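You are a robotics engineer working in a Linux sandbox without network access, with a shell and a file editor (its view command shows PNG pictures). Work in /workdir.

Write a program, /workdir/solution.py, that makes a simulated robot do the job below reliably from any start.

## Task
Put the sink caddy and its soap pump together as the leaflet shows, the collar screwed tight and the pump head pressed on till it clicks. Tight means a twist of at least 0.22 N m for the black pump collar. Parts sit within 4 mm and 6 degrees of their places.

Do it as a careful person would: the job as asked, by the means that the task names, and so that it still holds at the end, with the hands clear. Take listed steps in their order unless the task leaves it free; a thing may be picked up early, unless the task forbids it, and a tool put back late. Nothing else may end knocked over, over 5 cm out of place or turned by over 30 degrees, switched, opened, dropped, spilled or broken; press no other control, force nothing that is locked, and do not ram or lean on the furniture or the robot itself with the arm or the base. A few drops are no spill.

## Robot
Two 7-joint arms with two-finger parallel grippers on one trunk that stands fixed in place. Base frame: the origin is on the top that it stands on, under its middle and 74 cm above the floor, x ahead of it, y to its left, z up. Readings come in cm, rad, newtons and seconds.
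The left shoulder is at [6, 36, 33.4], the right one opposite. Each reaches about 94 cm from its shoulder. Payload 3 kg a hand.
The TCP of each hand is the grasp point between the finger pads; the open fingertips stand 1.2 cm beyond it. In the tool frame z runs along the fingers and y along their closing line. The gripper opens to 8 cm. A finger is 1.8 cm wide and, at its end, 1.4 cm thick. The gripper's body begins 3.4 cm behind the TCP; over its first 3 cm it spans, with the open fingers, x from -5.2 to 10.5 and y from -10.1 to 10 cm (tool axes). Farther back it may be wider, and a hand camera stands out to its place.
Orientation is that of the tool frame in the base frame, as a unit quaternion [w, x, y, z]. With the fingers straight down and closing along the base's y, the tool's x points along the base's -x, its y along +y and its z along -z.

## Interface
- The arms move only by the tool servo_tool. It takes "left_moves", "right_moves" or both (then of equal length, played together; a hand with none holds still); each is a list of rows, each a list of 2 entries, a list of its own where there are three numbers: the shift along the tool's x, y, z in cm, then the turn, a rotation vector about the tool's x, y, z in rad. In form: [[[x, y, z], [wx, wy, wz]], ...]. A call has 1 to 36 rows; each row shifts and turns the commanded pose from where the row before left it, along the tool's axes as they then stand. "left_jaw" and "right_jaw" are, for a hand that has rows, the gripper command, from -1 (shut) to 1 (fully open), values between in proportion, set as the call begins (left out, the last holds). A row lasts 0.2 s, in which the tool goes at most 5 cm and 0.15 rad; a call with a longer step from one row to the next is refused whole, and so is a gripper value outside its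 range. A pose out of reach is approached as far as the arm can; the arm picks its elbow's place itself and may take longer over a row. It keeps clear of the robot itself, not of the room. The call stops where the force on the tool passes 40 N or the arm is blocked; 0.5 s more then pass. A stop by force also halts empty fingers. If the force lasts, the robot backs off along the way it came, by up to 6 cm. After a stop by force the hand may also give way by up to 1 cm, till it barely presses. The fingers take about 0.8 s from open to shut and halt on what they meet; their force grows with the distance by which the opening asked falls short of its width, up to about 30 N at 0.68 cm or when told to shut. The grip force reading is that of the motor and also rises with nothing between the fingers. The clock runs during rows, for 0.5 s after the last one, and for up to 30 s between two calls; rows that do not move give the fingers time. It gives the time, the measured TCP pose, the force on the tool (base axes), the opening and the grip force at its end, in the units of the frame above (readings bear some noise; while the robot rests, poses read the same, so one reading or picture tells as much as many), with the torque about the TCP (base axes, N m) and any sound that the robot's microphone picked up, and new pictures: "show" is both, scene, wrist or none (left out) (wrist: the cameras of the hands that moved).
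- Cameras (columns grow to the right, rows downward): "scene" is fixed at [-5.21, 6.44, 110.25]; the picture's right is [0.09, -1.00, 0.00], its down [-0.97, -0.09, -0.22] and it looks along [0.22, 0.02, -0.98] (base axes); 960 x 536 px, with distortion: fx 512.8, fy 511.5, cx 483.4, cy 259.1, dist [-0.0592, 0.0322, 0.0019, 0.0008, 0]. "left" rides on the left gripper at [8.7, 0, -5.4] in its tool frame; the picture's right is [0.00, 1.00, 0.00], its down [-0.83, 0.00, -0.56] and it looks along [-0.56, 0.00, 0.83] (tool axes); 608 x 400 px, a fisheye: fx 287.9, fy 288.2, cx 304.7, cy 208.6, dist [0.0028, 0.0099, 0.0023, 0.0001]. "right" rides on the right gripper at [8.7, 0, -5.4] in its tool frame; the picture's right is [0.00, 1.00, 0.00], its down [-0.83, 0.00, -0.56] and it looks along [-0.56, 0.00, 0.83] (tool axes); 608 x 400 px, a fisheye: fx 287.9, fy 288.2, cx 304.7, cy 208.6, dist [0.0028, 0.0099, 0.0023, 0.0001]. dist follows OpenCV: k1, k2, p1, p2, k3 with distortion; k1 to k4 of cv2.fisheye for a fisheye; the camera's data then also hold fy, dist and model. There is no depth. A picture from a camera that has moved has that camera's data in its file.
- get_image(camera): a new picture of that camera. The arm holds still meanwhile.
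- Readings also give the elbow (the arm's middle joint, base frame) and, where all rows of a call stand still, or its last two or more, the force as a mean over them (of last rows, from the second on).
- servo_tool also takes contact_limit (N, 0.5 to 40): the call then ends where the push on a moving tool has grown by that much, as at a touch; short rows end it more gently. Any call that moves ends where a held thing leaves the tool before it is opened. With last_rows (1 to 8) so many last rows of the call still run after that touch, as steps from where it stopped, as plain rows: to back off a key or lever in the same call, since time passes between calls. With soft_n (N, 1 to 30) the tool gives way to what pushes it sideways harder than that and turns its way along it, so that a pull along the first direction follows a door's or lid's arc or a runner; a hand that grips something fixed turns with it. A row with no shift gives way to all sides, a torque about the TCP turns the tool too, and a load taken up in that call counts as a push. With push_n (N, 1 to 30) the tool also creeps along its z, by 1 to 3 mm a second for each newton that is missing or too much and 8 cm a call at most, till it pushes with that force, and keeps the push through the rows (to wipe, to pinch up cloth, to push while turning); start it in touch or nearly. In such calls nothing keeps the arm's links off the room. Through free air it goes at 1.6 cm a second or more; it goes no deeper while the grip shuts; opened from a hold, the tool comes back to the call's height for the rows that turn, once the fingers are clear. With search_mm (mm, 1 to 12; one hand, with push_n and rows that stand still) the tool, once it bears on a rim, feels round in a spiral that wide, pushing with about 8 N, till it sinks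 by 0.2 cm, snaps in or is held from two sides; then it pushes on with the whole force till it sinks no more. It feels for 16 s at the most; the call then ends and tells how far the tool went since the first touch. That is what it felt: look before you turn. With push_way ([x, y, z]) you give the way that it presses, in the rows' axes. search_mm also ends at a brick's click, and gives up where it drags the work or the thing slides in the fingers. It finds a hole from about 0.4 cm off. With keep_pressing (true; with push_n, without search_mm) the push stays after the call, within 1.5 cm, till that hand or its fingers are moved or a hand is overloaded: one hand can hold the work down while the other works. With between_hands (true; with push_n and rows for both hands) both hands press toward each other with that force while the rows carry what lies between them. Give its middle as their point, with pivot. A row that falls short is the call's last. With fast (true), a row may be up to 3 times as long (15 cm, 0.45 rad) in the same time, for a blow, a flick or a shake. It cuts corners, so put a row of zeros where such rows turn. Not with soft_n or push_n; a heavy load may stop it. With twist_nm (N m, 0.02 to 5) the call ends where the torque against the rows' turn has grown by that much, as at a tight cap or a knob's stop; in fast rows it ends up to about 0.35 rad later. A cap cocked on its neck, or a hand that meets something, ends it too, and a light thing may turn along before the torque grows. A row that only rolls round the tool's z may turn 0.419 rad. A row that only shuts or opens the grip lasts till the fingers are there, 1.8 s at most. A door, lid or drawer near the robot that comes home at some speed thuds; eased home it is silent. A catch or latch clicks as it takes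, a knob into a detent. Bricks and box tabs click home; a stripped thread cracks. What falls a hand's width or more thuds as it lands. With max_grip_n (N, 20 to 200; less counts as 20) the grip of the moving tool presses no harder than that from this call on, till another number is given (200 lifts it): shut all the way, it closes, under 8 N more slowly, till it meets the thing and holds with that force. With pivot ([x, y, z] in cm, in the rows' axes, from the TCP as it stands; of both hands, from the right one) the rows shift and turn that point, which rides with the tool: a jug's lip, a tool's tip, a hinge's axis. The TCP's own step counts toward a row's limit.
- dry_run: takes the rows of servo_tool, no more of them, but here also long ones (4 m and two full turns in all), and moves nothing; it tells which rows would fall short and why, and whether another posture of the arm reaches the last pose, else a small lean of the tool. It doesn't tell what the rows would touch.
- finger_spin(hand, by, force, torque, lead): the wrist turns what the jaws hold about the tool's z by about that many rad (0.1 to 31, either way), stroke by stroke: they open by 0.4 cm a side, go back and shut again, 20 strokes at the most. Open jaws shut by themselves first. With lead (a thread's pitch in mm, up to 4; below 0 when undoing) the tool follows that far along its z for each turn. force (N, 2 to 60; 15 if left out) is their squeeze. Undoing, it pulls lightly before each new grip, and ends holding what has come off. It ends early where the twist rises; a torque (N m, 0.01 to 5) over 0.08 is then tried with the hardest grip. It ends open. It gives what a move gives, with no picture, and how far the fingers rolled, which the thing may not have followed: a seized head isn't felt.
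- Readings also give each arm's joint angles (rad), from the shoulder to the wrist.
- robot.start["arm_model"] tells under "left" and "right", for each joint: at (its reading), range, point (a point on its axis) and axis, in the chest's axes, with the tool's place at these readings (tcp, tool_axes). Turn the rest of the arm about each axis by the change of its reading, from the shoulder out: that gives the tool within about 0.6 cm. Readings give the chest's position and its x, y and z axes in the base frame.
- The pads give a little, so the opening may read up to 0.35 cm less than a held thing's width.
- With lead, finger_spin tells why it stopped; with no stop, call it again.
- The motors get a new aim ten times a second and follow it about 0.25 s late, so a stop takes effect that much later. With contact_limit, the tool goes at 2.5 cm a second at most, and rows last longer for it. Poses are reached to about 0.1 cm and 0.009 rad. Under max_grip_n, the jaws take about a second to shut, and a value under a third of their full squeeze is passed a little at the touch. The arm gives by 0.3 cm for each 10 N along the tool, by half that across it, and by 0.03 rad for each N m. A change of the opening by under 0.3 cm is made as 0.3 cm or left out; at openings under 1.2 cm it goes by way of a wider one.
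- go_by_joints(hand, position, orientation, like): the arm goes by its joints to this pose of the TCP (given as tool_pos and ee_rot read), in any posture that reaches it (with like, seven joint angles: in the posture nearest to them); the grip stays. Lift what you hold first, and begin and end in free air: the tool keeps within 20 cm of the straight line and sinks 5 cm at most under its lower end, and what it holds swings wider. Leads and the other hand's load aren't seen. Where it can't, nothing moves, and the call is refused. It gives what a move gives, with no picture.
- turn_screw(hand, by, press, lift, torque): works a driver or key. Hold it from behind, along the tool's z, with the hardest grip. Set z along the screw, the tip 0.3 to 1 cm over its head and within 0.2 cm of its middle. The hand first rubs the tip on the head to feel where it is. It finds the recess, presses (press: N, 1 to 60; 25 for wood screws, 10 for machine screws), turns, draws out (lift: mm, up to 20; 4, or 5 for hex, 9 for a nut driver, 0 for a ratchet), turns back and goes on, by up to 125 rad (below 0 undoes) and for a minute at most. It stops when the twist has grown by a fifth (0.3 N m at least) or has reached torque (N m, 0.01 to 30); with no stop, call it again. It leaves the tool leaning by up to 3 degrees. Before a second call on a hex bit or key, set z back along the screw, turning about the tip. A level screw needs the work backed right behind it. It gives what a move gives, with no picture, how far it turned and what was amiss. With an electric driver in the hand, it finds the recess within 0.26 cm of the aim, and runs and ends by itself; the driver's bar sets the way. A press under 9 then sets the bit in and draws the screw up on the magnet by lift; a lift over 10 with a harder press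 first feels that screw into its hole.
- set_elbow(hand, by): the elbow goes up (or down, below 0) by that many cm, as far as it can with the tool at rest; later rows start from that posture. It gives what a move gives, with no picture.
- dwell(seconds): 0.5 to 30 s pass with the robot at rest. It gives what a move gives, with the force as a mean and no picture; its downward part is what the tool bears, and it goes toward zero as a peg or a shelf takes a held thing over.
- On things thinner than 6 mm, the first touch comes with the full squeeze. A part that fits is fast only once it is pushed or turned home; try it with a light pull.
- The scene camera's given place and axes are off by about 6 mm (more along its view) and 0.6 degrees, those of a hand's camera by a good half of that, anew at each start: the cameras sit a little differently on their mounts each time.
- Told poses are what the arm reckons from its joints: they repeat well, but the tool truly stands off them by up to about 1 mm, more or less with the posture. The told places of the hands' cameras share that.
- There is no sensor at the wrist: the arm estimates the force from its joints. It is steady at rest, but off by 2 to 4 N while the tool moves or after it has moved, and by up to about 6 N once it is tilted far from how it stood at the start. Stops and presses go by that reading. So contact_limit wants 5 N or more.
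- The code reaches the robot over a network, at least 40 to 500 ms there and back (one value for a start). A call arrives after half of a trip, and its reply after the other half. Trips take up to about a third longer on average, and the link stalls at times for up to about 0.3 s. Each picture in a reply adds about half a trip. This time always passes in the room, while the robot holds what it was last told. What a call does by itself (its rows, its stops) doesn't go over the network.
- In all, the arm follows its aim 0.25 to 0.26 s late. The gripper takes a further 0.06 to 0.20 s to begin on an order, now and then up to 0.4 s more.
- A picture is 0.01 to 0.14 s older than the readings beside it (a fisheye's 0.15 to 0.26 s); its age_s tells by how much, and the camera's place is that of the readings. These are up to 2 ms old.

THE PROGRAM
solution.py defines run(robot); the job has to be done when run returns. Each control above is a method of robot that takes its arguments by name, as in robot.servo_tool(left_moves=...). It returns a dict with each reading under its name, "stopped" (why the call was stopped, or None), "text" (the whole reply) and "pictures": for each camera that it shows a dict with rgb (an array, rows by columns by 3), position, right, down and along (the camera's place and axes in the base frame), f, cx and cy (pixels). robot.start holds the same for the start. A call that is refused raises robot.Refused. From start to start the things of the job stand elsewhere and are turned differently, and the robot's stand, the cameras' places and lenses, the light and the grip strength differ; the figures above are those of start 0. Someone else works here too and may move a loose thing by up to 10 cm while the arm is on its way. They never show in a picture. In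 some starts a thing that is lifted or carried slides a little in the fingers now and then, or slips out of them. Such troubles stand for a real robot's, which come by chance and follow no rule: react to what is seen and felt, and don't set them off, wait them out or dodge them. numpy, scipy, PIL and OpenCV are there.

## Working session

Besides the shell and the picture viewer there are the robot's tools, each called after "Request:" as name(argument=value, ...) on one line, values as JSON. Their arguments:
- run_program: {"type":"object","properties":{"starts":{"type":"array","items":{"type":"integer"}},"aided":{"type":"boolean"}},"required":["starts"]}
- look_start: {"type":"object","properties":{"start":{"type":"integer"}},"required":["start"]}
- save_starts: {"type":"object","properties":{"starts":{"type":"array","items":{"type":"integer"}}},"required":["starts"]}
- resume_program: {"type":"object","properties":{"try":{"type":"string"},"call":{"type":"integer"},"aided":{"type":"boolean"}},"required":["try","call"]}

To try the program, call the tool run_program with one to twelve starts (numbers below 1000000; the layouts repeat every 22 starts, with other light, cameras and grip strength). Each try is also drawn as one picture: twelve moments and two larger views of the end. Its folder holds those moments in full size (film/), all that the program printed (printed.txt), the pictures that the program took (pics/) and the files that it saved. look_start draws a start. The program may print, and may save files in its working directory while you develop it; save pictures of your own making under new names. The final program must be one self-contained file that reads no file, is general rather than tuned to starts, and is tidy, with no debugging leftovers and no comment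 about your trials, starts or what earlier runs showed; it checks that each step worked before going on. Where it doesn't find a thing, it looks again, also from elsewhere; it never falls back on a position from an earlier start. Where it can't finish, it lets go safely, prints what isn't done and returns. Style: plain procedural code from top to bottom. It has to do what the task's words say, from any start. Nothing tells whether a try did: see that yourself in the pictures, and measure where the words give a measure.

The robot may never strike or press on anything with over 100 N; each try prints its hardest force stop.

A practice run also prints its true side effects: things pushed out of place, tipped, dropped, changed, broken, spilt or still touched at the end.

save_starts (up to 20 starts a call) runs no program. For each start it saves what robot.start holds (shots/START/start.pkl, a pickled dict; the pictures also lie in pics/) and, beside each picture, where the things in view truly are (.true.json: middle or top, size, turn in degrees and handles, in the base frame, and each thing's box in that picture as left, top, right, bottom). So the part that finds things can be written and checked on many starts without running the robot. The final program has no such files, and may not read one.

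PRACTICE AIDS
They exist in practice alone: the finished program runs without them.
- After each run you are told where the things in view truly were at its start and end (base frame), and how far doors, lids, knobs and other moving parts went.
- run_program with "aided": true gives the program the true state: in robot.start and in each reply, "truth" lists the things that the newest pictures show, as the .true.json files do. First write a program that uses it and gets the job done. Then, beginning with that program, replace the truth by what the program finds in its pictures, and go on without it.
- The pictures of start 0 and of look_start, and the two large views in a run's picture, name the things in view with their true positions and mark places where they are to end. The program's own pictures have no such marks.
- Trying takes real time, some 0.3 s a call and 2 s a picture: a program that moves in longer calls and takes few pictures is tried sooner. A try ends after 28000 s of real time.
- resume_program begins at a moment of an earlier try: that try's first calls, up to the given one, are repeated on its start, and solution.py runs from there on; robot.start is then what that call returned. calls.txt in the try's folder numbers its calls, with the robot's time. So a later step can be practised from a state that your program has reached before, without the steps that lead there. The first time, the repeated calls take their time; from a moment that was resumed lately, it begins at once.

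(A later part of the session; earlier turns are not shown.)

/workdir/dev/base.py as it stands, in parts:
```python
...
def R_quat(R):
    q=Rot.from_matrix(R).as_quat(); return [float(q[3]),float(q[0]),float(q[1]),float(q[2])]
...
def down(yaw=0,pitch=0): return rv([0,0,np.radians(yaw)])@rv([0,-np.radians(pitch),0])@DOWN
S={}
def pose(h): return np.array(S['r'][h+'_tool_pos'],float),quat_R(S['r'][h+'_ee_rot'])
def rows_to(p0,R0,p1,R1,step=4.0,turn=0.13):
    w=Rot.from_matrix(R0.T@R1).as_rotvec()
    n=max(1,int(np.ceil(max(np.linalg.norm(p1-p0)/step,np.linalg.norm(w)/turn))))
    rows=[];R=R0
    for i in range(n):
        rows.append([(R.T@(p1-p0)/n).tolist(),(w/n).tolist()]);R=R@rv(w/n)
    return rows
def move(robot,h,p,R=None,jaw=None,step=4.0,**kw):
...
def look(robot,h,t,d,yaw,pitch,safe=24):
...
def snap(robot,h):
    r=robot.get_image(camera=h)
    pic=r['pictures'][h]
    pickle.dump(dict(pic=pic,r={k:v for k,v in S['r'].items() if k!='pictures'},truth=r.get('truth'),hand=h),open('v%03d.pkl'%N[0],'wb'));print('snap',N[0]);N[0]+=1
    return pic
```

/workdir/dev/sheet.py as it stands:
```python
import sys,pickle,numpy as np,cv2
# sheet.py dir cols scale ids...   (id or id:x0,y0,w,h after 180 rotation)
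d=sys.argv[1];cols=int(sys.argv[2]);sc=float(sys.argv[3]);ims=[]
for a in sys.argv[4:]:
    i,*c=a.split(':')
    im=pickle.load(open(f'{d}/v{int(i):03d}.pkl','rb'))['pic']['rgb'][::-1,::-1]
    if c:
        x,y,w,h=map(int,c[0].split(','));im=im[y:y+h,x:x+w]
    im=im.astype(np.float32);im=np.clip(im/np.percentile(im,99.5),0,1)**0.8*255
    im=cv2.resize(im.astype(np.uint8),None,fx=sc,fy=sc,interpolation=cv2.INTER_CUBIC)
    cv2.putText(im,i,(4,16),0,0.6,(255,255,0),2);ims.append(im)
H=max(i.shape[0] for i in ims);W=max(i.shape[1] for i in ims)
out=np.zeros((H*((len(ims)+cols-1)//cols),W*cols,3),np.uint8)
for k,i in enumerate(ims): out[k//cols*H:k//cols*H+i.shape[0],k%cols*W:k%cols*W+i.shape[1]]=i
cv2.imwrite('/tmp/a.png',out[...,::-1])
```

View /tmp/b.png

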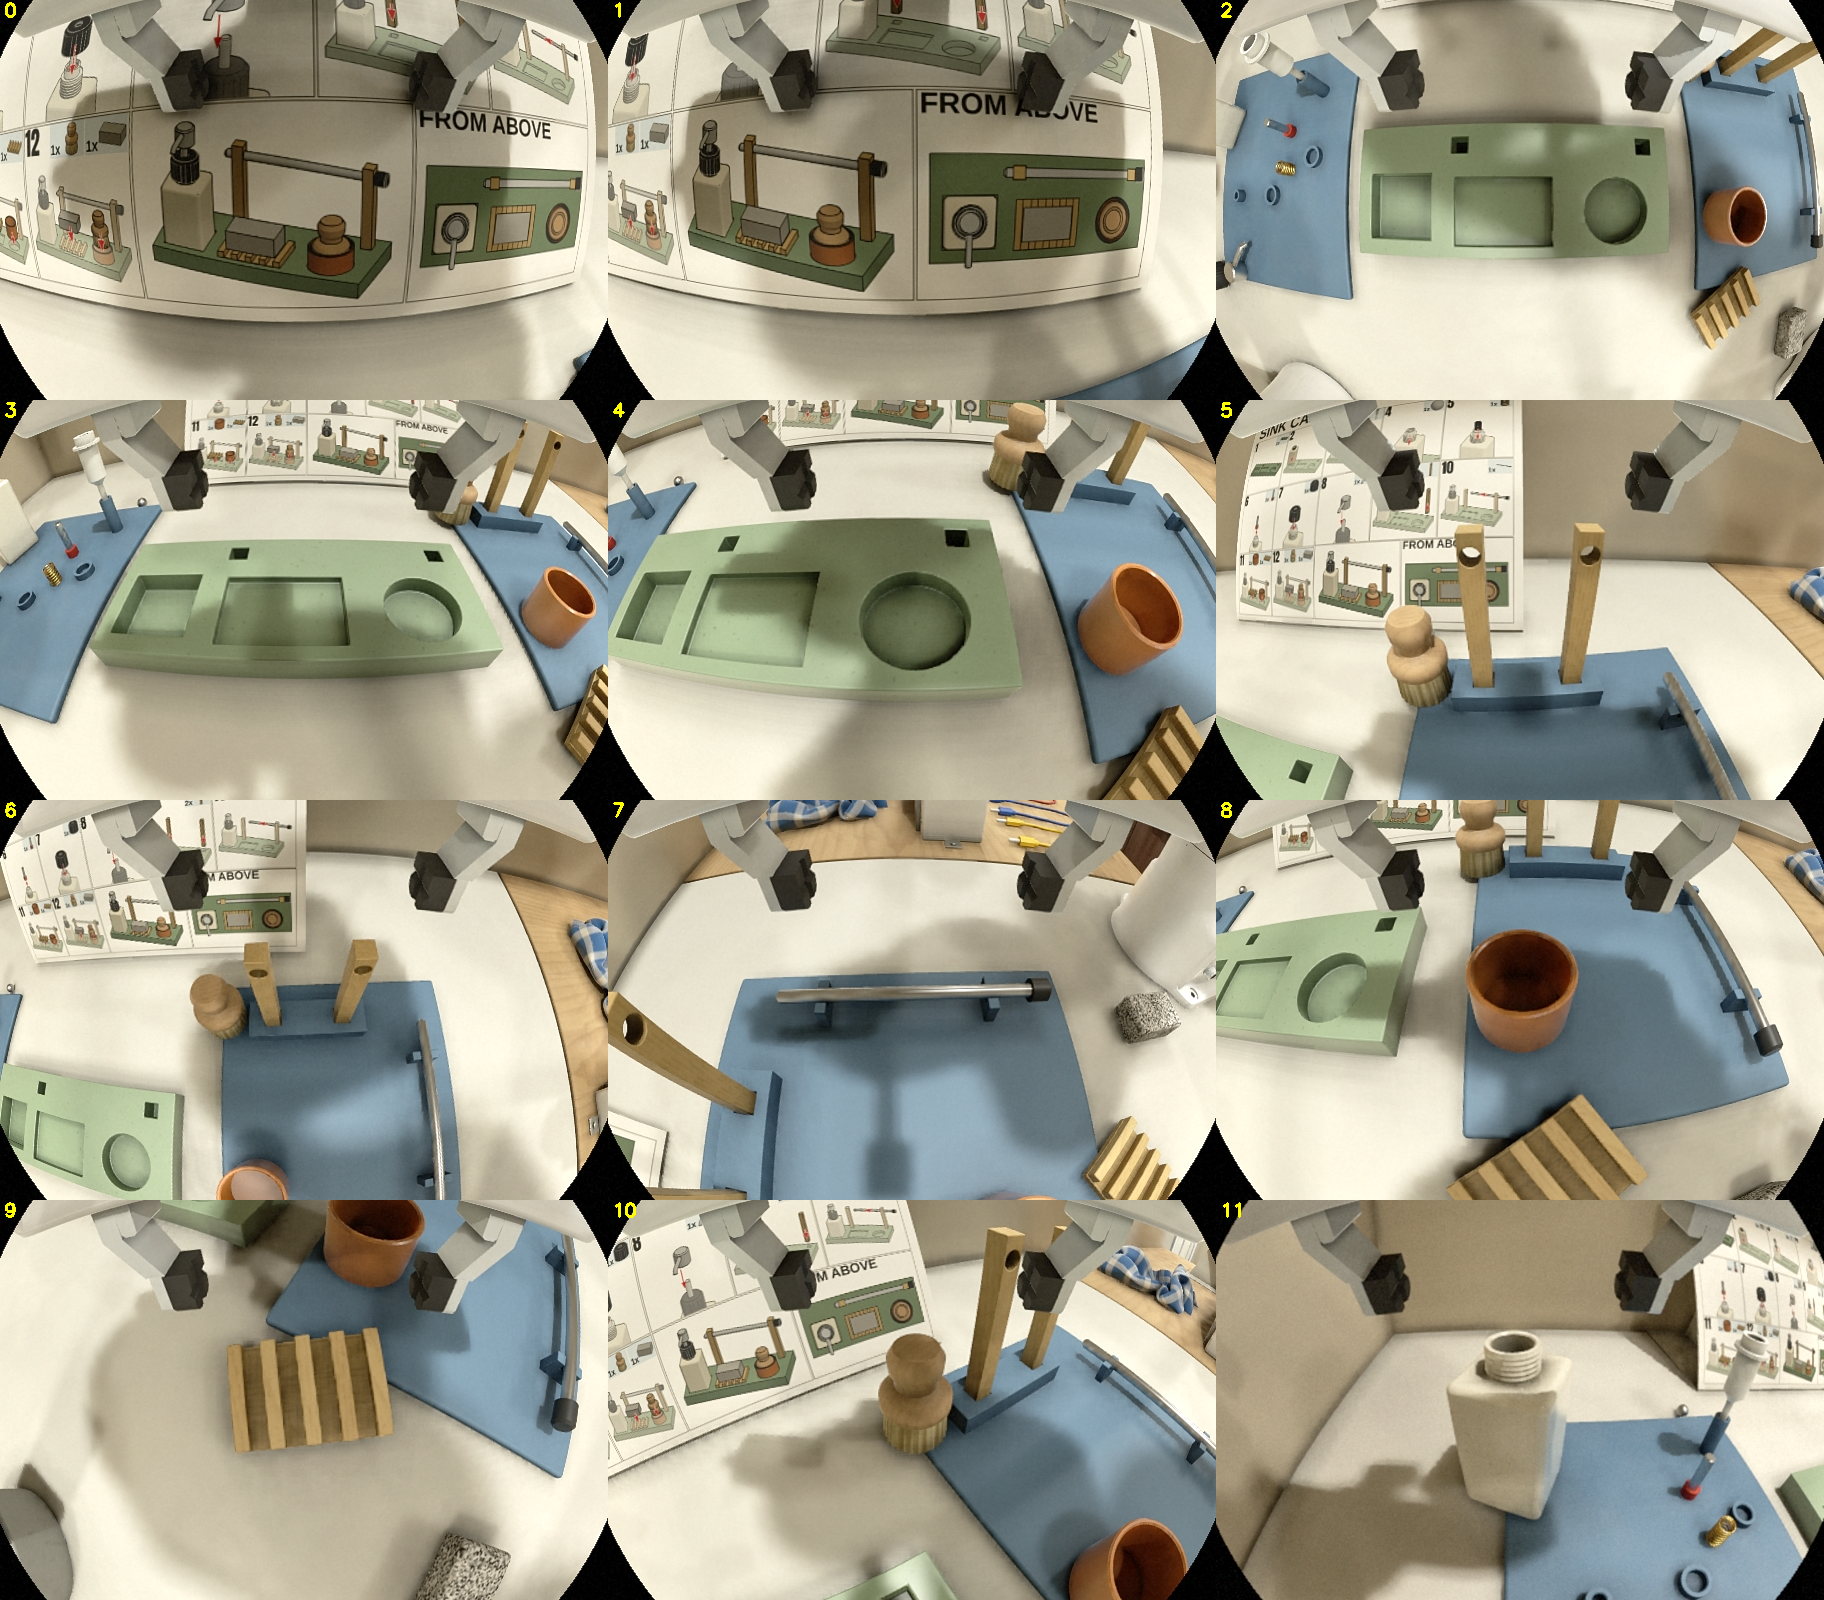

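View /tmp/a.png

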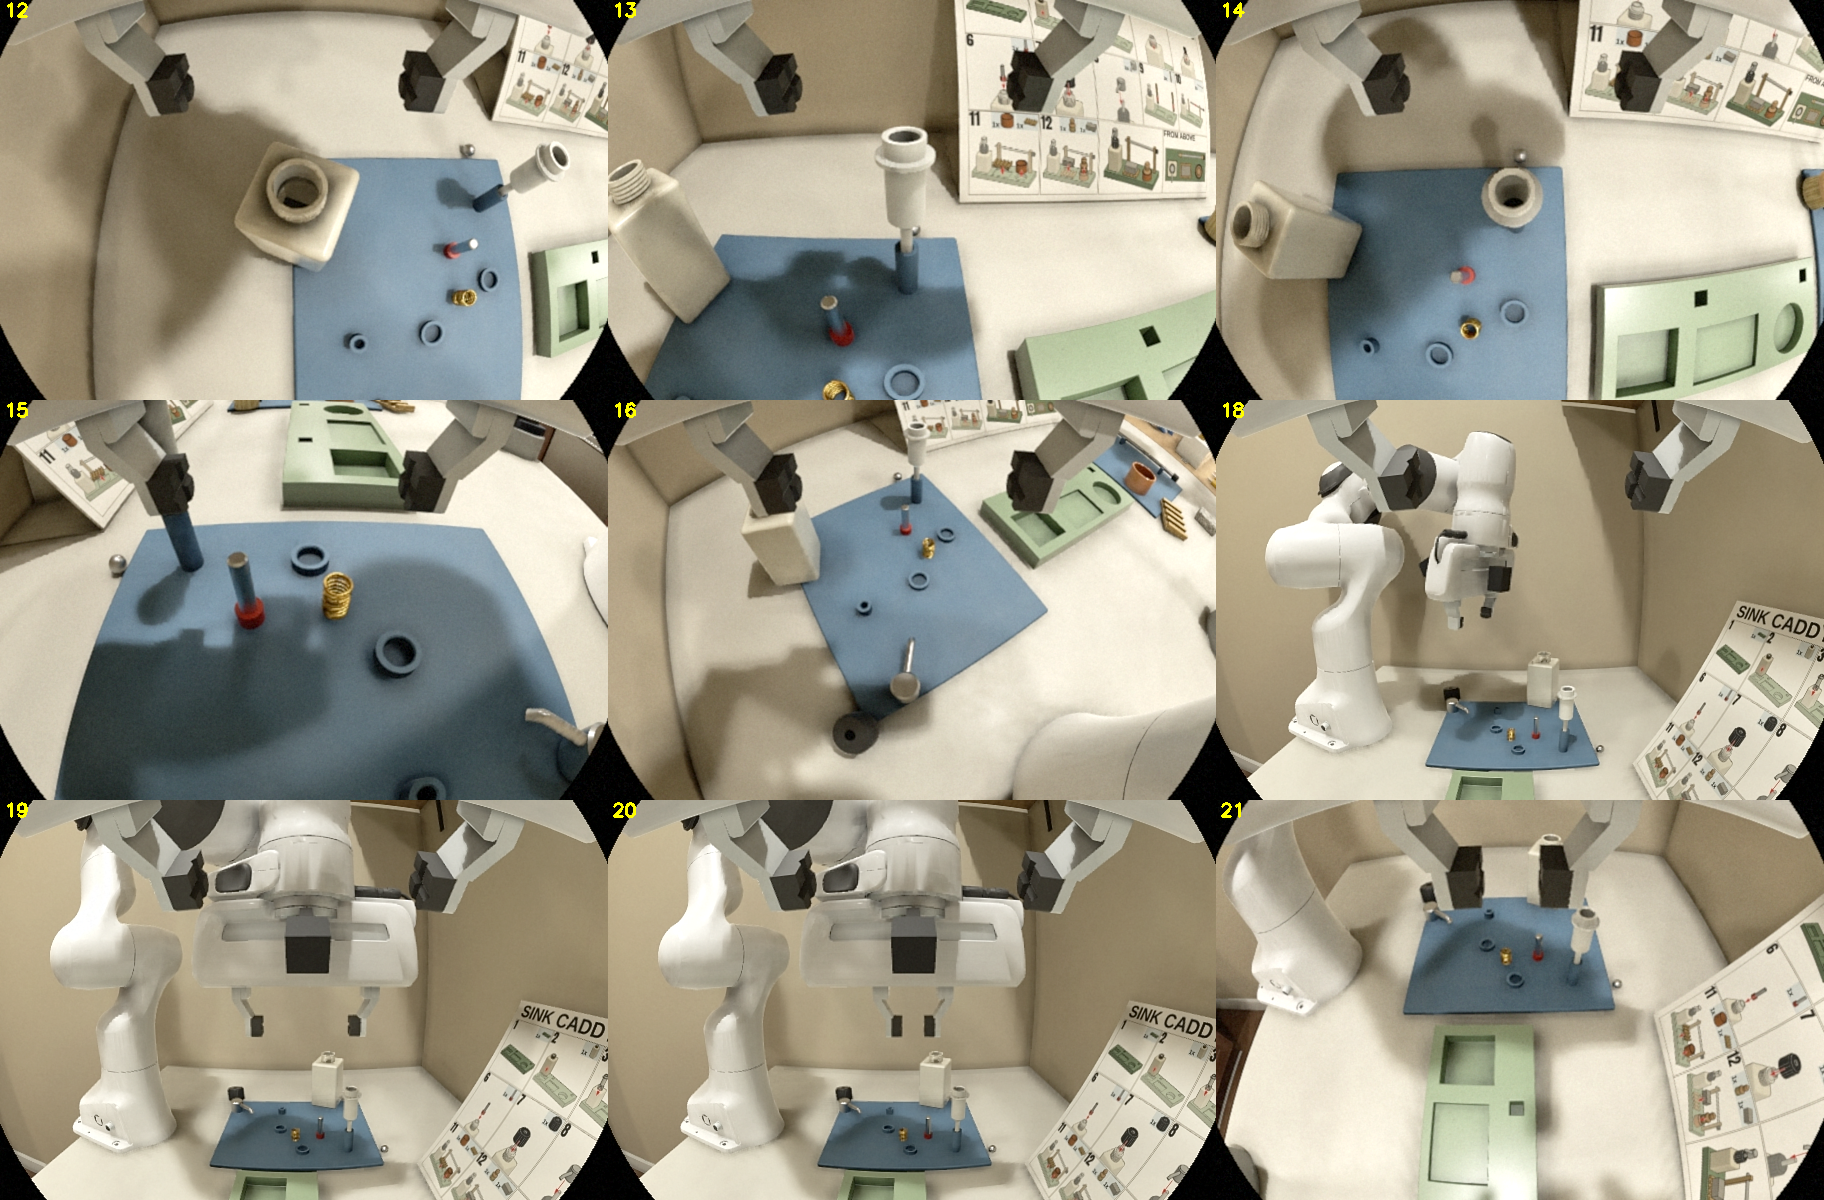

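```bash
cd /workdir
cat dev/base.py > solution.py; cat >> solution.py <<'EOF'
import time
def run(robot):
    S['r']=robot.start
    t0=time.time()
    h='right'
    # precision test with tracked commanded pose
    p,R=pose(h)
    def go(p1,R1,step=4.0,extra=0,**kw):
        nonlocal p,R
        p1=np.array(p1,float)
        rows=rows_to(p,R,p1,R1,step)+[[[0,0,0],[0,0,0]]]*extra
        S['r']=r=robot.servo_tool(right_moves=rows,**kw)
        p,R=p1,R1
        q,Q=pose(h)
        print('cmd',np.round(p,2),'err',np.round(q-p,2),np.round(np.degrees(Rot.from_matrix(Q@R.T).as_rotvec()),2),'F',r['right_contact_force'],r['t'])
    go([40,0,32],down(0))
    go([34,0,20],down(0))
    go([34,0,20],down(0))
    go([34,0,20],down(0),extra=5)
    for d in ([.03,0,0],[.03,0,0],[.03,0,0],[-.05,0,0],[0,.05,0],[0,.05,0],[0,-.1,0],[0,0,-1],[0,0,-1],[0,0,-1],[0,0,3]):
        go(p+d,R)
    for a in (0.2,0.4,0.6,1.0,0.5,0): go(p,down(0,a))
    go(p+[0,0,-4],R,step=0.5,contact_limit=6)
    print(S['r']['text'])
    print(robot.dry_run(right_moves=[[[0,0,-10],[0,0,0]],[[-80,0,0],[0,0,0]]]))
    print('time',time.time()-t0)
    go([38,-12,30],down(0))
    move(robot,'left',[40,22,34],down(0))
    move(robot,'left',[40,22,20],down(0))
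    look(robot,'right',[40,22,27],27,90,53,safe=0)  #0 gripper
    for y in (45,90,-45,-90,-135,-170):
        move(robot,'left',[40,22,20],down(y)); snap(robot,'right')
    print('time',time.time()-t0)
    move(robot,'left',[40,22,20],down(-90))
    move(robot,'left',[40,22,22],down(0))
    r=robot.set_elbow(hand='left',by=-3);print(r['text'])
    r=robot.go_by_joints(hand='left',position=[40,25,25],orientation=R_quat(down(20)),like=[0.2,-0.3,0,2.5,0,1,0.5]);print(r['text'])
    print('time',time.time()-t0)
EOF
```

```text
(no output)
```

Request:
run_program(starts=[13], aided=true)

```text
start 13: the program ran to its end; ended at 56 s after 44 calls; force stops 0; side effects: none; picture: runs/006_start13/film.png
truly, at the start (base frame, cm): square soap bottle middle [41.5, 28.7, 6.6], turned 52.0 degrees; white pump barrel middle [45.3, 17.6, 6.7], turned -90.0 degrees; steel valve ball middle [49.3, 27.1, 1.5], turned 38.0 degrees; pump spring middle [26.6, 14.1, 1.9], turned 113.0 degrees; pump plunger middle [54.1, 23.1, 0.6], turned -90.0 degrees; square rail post middle [46.3, -27.0, 7.5], turned 0.0 degrees; square rail post middle [46.3, -33.4, 7.5], turned 0.0 degrees; steel cloth rail middle [35.2, -41.3, 2.7], turned -90.0 degrees; slatted drip grid middle [29.8, -49.2, 1.1], turned 145.0 degrees; scouring stone middle [25.6, -35.6, 2.1], turned -98.0 degrees; orange brush cup middle [45.6, -20.2, 2.6], turned 72.0 degrees; wooden palm brush middle [40.4, -31.5, 4.5], turned 55.0 degrees; black pump collar middle [26.3, 37.6, 1.9], turned -173.0 degrees; steel pump head middle [18.6, 24.0, 1.2], turned 133.0 degrees; caddy leaflet middle [61.8, -4.2, 13.3], turned -90.0 degrees; blue pump board middle [36.8, 24.8, 2.5], turned -90.0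 degrees
truly, at the end (base frame, cm): square soap bottle middle [41.5, 28.7, 6.6], turned 52.0 degrees; white pump barrel middle [45.3, 17.6, 6.7], turned -90.0 degrees; steel valve ball middle [49.3, 27.1, 1.5], turned 38.0 degrees; pump spring middle [26.6, 14.1, 1.9], turned 113.0 degrees; pump plunger middle [54.1, 23.1, 0.6], turned -90.0 degrees; square rail post middle [46.3, -27.0, 7.5], turned 0.0 degrees; square rail post middle [46.3, -33.4, 7.5], turned 0.0 degrees; steel cloth rail middle [35.2, -41.3, 2.7], turned -90.0 degrees; slatted drip grid middle [29.8, -49.2, 1.1], turned 145.0 degrees; scouring stone middle [25.6, -35.6, 2.1], turned -98.0 degrees; orange brush cup middle [45.6, -20.2, 2.6], turned 72.0 degrees; wooden palm brush middle [40.4, -31.5, 4.5], turned 55.0 degrees; black pump collar middle [26.3, 37.6, 1.9], turned -173.0 degrees; steel pump head middle [18.6, 24.0, 1.2], turned 133.0 degrees; blue pump board middle [36.8, 24.8, 2.5], turned -90.0 degrees; green caddy base middle [34.0, -4.2, 1.2], turned -90.0 degrees
 j [0.112, -0.328, 0.302, 2.796, 0.159, 0.668, 1.059]
snap 1
left to [40 22 20] err [ 0.01 -0.04 -0.05] [-0.08 -0.24  0.16] F [1.6, 0.4, 1.6] j [-0.012, -0.347, 0.442, 2.798, 0.237, 0.67, 1.792]
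snap 2
left to [40 22 20] err [ 0.04 -0.09 -0.04] [-0.26 -0.02 -0.18] F [-0.7, 0.7, 1.6] j [0.353, -0.318, 0.042, 2.801, 0.028, 0.656, -0.417]
snap 3
left to [40 22 20] err [0.01 0.01 0.06] [ 0.32  0.16 -0.08] F [-0.4, -0.1, -1.3] j [0.466, -0.319, -0.082, 2.798, -0.047, 0.668, -1.148]
snap 4
left to [40 22 20] err [-0.01  0.   -0.03] [-0.11 -0.04 -0.08] F [0.2, -0.9, 0.3] j [0.586, -0.325, -0.213, 2.801, -0.108, 0.661, -1.89]
snap 5
left to [40 22 20] err [-0.03  0.    0.02] [-0.11 -0.01 -0.24] F [-0.1, 0.4, 1.4] j [0.679, -0.335, -0.314, 2.8, -0.164, 0.667, -2.461]
snap 6
time 67.6059000492096
left to [40 22 20] err [ 0.03  0.07 -0.02] [0.32 0.16 0.49] F [1.1, -0.4, -0.8] j [0.457, -0.318, -0.073, 2.798, -0.042, 0.667, -1.141]
left to [40 22 22] err [-0.04 -0.05  0.11] [ 0.11 -0.11 -0.11] F [1.0, -1.3, -0.9] j [0.213, -0.38, 0.194, 2.782, 0.103, 0.735, 0.316]
t: 53.9
left_tool_pos: [39.94, 21.93, 22.11]
left_ee_rot: [0.001, 0.003, 1.0, 0.001]
left_contact_force: [0.1, 0.7, 0.0]
left_torque: [-0.1, 0.19, -0.05]
left_finger_gap: 8.0
left_finger_force: 0.0
left_joint angles: [-0.424, -0.548, 0.878, 2.754, 0.564, 0.841, -0.03]
left_elbow: [-2.31, 25.29, 63.09]
right_tool_pos: [40.04, 4.59, 32.07]
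right_ee_rot: [0.319, -0.632, 0.633, 0.315]
right_contact_force: [1.2, -0.3, 0.1]
right_torque: [0.14, 0.29, 0.1]
right_finger_gap: 8.0
right_finger_force: 0.1
right_joint angles: [1.316, -0.218, -0.499, 2.482, 1.363, 0.504, -1.92]
right_elbow: [9.89, -36.8, 65.79]
chest position: [-0.0, -0.0, 33.4]
chest axes: [[1.0, 0.0, 0.0], [0.0, 1.0, 0.0], [0.0, 0.0, 1.0]]
t: 55.9
left_tool_pos: [40.01, 24.96, 25.03]
left_ee_rot: [0.001, -0.171, 0.985, -0.001]
left_contact_force: [1.7, -0.5, 0.7]
left_torque: [0.05, 0.22, 0.01]
left_finger_gap: 8.0
left_finger_force: 0.1
left_joint angles: [0.136, -0.483, 0.188, 2.779, 0.119, 0.84, 0.567]
left_elbow: [-1.59, 35.5, 65.2]
right_tool_pos: [40.04, 4.6, 32.07]
right_ee_rot: [0.319, -0.632, 0.633, 0.315]
right_contact_force: [1.2, -0.3, 0.0]
right_torque: [0.15, 0.29, 0.1]
right_finger_gap: 8.0
right_finger_force: 0.1
right_joint angles: [1.316, -0.218, -0.499, 2.482, 1.363, 0.504, -1.92]
right_elbow: [9.89, -36.8, 65.79]
chest position: [-0.0, -0.0, 33.4]
chest axes: [[1.0, 0.0, 0.0], [0.0, 1.0, 0.0], [0.0, 0.0, 1.0]]
time 78.9591543674469
```

```bash
cd /workdir; d=$(ls -d runs/*_start13|tail -1); head -60 $d/printed.txt | cut -c1-400; python3 dev/sheet.py $d 3 1.7 0:130,0,350,300 2:130,0,350,300 4:130,0,350,300 1:130,0,350,300 3:130,0,350,300 6:130,0,350,300
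```

```text
cmd [40.  0. 32.] err [-0.04  0.05  0.03] [-0.23  0.   -0.11] F [0.2, -0.9, 0.4] 1.9
cmd [34.  0. 20.] err [-0.05  0.02  0.01] [0. 0. 0.] F [1.1, -0.6, 1.5] 3.3
cmd [34.  0. 20.] err [-0.01  0.02  0.06] [0. 0. 0.] F [1.1, -0.6, 1.5] 4.1
cmd [34.  0. 20.] err [-0.02  0.02  0.05] [0. 0. 0.] F [1.1, -0.5, 1.6] 6.0
cmd [34.03  0.   20.  ] err [-0.05  0.01  0.05] [0. 0. 0.] F [1.1, -0.4, 1.5] 6.8
cmd [34.06  0.   20.  ] err [ 0.02 -0.   -0.01] [0. 0. 0.] F [-0.4, 0.3, 1.3] 7.6
cmd [34.09  0.   20.  ] err [-0.02 -0.    0.02] [0. 0. 0.] F [-0.7, -0.1, 0.3] 8.4
cmd [34.04  0.   20.  ] err [ 0.03 -0.    0.02] [0. 0. 0.] F [-0.7, -0.1, 0.3] 9.3
cmd [34.04  0.05 20.  ] err [ 0.03 -0.05  0.02] [0. 0. 0.] F [-0.7, -0.1, 0.3] 10.1
cmd [34.04  0.1  20.  ] err [-0.05  0.03  0.03] [0. 0. 0.] F [0.6, -1.3, 1.3] 10.9
cmd [34.04  0.   20.  ] err [ 0.05 -0.    0.04] [0. 0. 0.] F [1.1, -0.8, 0.6] 11.7
cmd [34.04  0.   19.  ] err [-0.03  0.02  0.01] [0. 0. 0.] F [-0.8, -0.6, 1.5] 12.6
cmd [34.04  0.   18.  ] err [-0.    0.04  0.04] [0. 0. 0.] F [1.1, -0.3, 1.3] 13.4
cmd [34.04  0.   17.  ] err [-0.02  0.02  0.02] [0. 0. 0.] F [-0.2, -1.2, 3.1] 14.2
cmd [34.04  0.   20.  ] err [-0.02  0.07  0.01] [0. 0. 0.] F [0.5, -0.2, 0.1] 15.1
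cmd [34.04  0.   20.  ] err [-0.02  0.05 -0.01] [0.  0.2 0. ] F [0.4, -0.3, 0.3] 15.9
cmd [34.04  0.   20.  ] err [-0.04  0.04 -0.02] [-0.11 -0.06 -0.  ] F [0.0, -0.6, 0.1] 16.7
cmd [34.04  0.   20.  ] err [-0.03  0.05 -0.02] [-0.11  0.14 -0.  ] F [0.0, -0.5, 0.2] 17.5
cmd [34.04  0.   20.  ] err [-0.04  0.05 -0.02] [-0.11 -0.03 -0.  ] F [0.4, -0.4, 0.9] 18.4
cmd [34.04  0.   20.  ] err [-0.03  0.05 -0.02] [-0.11  0.04 -0.  ] F [0.8, -0.7, 0.7] 19.2
cmd [34.04  0.   20.  ] err [-0.01  0.05 -0.03] [0. 0. 0.] F [-0.5, -0.6, 0.3] 20.0
cmd [34.04  0.   16.  ] err [-0.02  0.05  0.  ] [0. 0. 0.] F [-0.6, 0.7, 1.8] 22.2
t: 22.2
left_tool_pos: [57.98, 22.91, 26.23]
left_ee_rot: [0.0, 0.0, 1.0, 0.0]
left_contact_force: [-1.0, 0.7, 0.5]
left_torque: [-0.06, -0.1, 0.06]
left_finger_gap: 8.0
left_finger_force: 0.0
left_joint angles: [0.166, 0.047, 0.08, 2.203, -0.005, 0.892, 0.251]
left_elbow: [15.39, 33.7, 64.58]
right_tool_pos: [34.02, 0.05, 16.0]
right_ee_rot: [0.0, 0.0, 1.0, 0.0]
right_contact_force: [-0.6, 0.7, 1.8]
right_torque: [-0.14, 0.01, 0.03]
right_finger_gap: 8.0
right_finger_force: 0.0
right_joint angles: [0.426, 0.038, 0.482, 2.543, -0.033, 0.565, 0.934]
right_elbow: [12.22, -29.0, 64.7]
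right joints allow a turn about the tool's z of: [1.047, -4.538]
chest position: [-0.0, -0.0, 33.4]
chest axes: [[1.0, 0.0, 0.0], [0.0, 1.0, 0.0], [0.0, 0.0, 1.0]]
{'stopped': None, 'text': 'right hand would fall short: row 2 (row 2: the arm is stretched; short by 37.1 cm and 0.0 rad; no clear posture reaches the last pose from here)', 'right hand would fall short': 'row 2 (row 2: the arm is stretched; short by 37.1 cm and 0.0 rad; no clear posture reaches the last pose from here)', 'truth': [{'name': 'square soap bottle', 'centre': [41.5, 28.7, 6.6], 'size'
time 27.155487298965454
cmd [ 38. -12.  30.] err [-0.07  0.03  0.02] [0.23 0.   0.  ] F [0.1, -0.1, 0.6] 24.0
left to [40 22 34] err [-0.07  0.07 -0.09] [ 0.   -0.23  0.11] F [2.6, 1.1, -0.1] j [0.241, -0.579, 0.136, 2.608, 0.082, 1.105, 0.321]
left to [40 22 20] err [-0.08 -0.12  0.09] [0.11 0.34 0.  ] F [-0.3, -0.6, 0.9] j [0.236, -0.325, 0.173, 2.798, 0.089, 0.67, 0.328]
right to [40.    4.58 32.01] err [0.03 0.06 0.05] [ 0.17 -0.4  -0.11] F [1.1, 0.3, -0.2] j [1.318, -0.216, -0.499, 2.48, 1.363, 0.506, -1.923]
snap 0
left to [40 22 20] err [ 0.03  0.07 -0.06] [-0.09  0.21  0.03] F [0.3, 0.7, 0.3] j [0.112, -0.328, 0.302, 2.796, 0.159, 0.668, 1.059]
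snap 1
left to [40 22 20] err [ 0.01 -0.04 -0.05] [-0.08 -0.24  0.16] F [1.6, 0.4, 1.6] j [-0.012, -0.347, 0.442, 2.798, 0.237, 0.67, 1.792]
snap 2
left to [40 22 20] err [ 0.04 -0.09 -0.04] [-0.26 -0.02 -0.18] F [-0.7, 0.7, 1.6] j [0.353, -0.318, 0.042, 2.801, 0.028, 0.656, -0.417]
snap 3
left to [40 22 20] err [0.01 0.01 0.06] [ 0.32  0.16 -0.08] F [-0.4, -0.1, -1.3] j [0.466, -0.319, -0.082, 2.798, -0.047, 0.668, -1.148]
snap 4
left to [40 22 20] err [-0.01  0.   -0.03] [-0.11 -0.04 -0.08] F [0.2, -0.9, 0.3] j [0.586, -0.325, -0.213, 2.801, -0.108, 0.661, -1.89]
snap 5
left to [40 22 20] err [-0.03  0.    0.02] [-0.11 -0.01 -0.24] F [-0.1, 0.4, 1.4] j [0.679, -0.335, -0.314, 2.8, -0.164, 0.667, -2.461]
```

View /tmp/a.png

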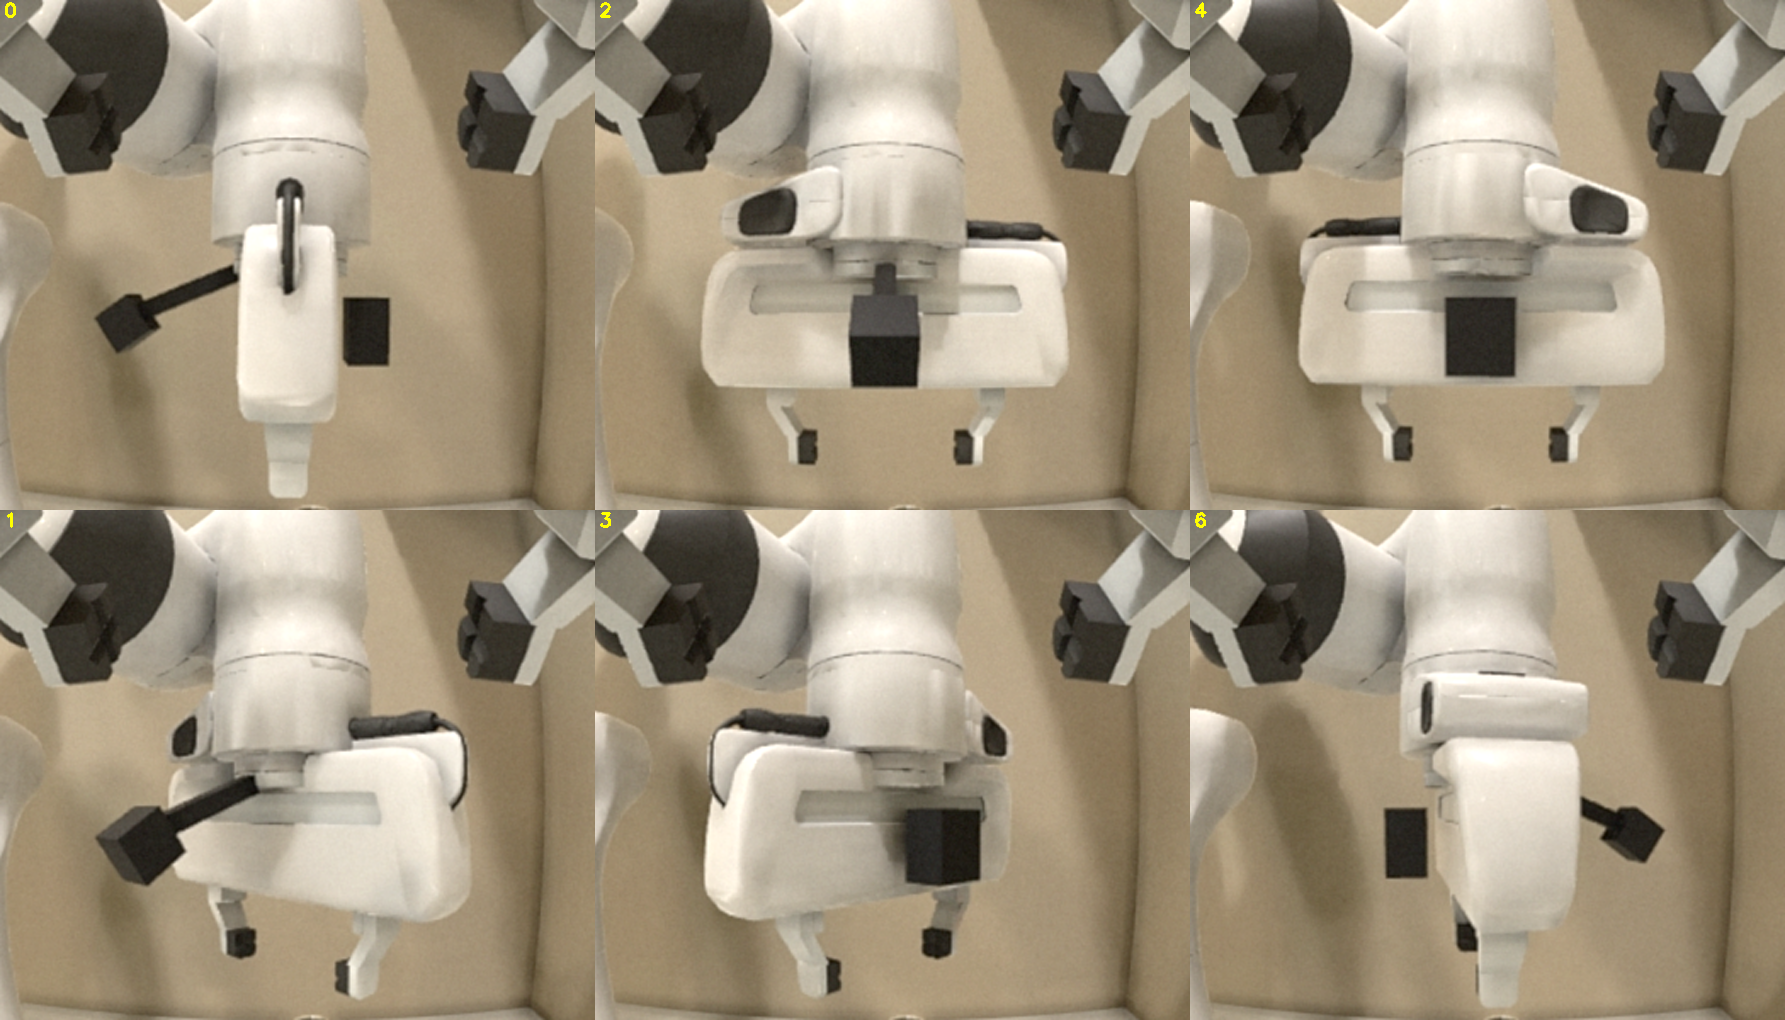

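```bash
cd /workdir
python3 dev/sheet.py runs/005_start15 4 2.6 9:215,105,190,170 10:220,110,190,170 13:205,115,190,185 15:205,125,190,170 11:205,120,190,170 5:220,110,190,170 12:205,125,190,170 14:205,120,190,170
```

```text
(no output)
```

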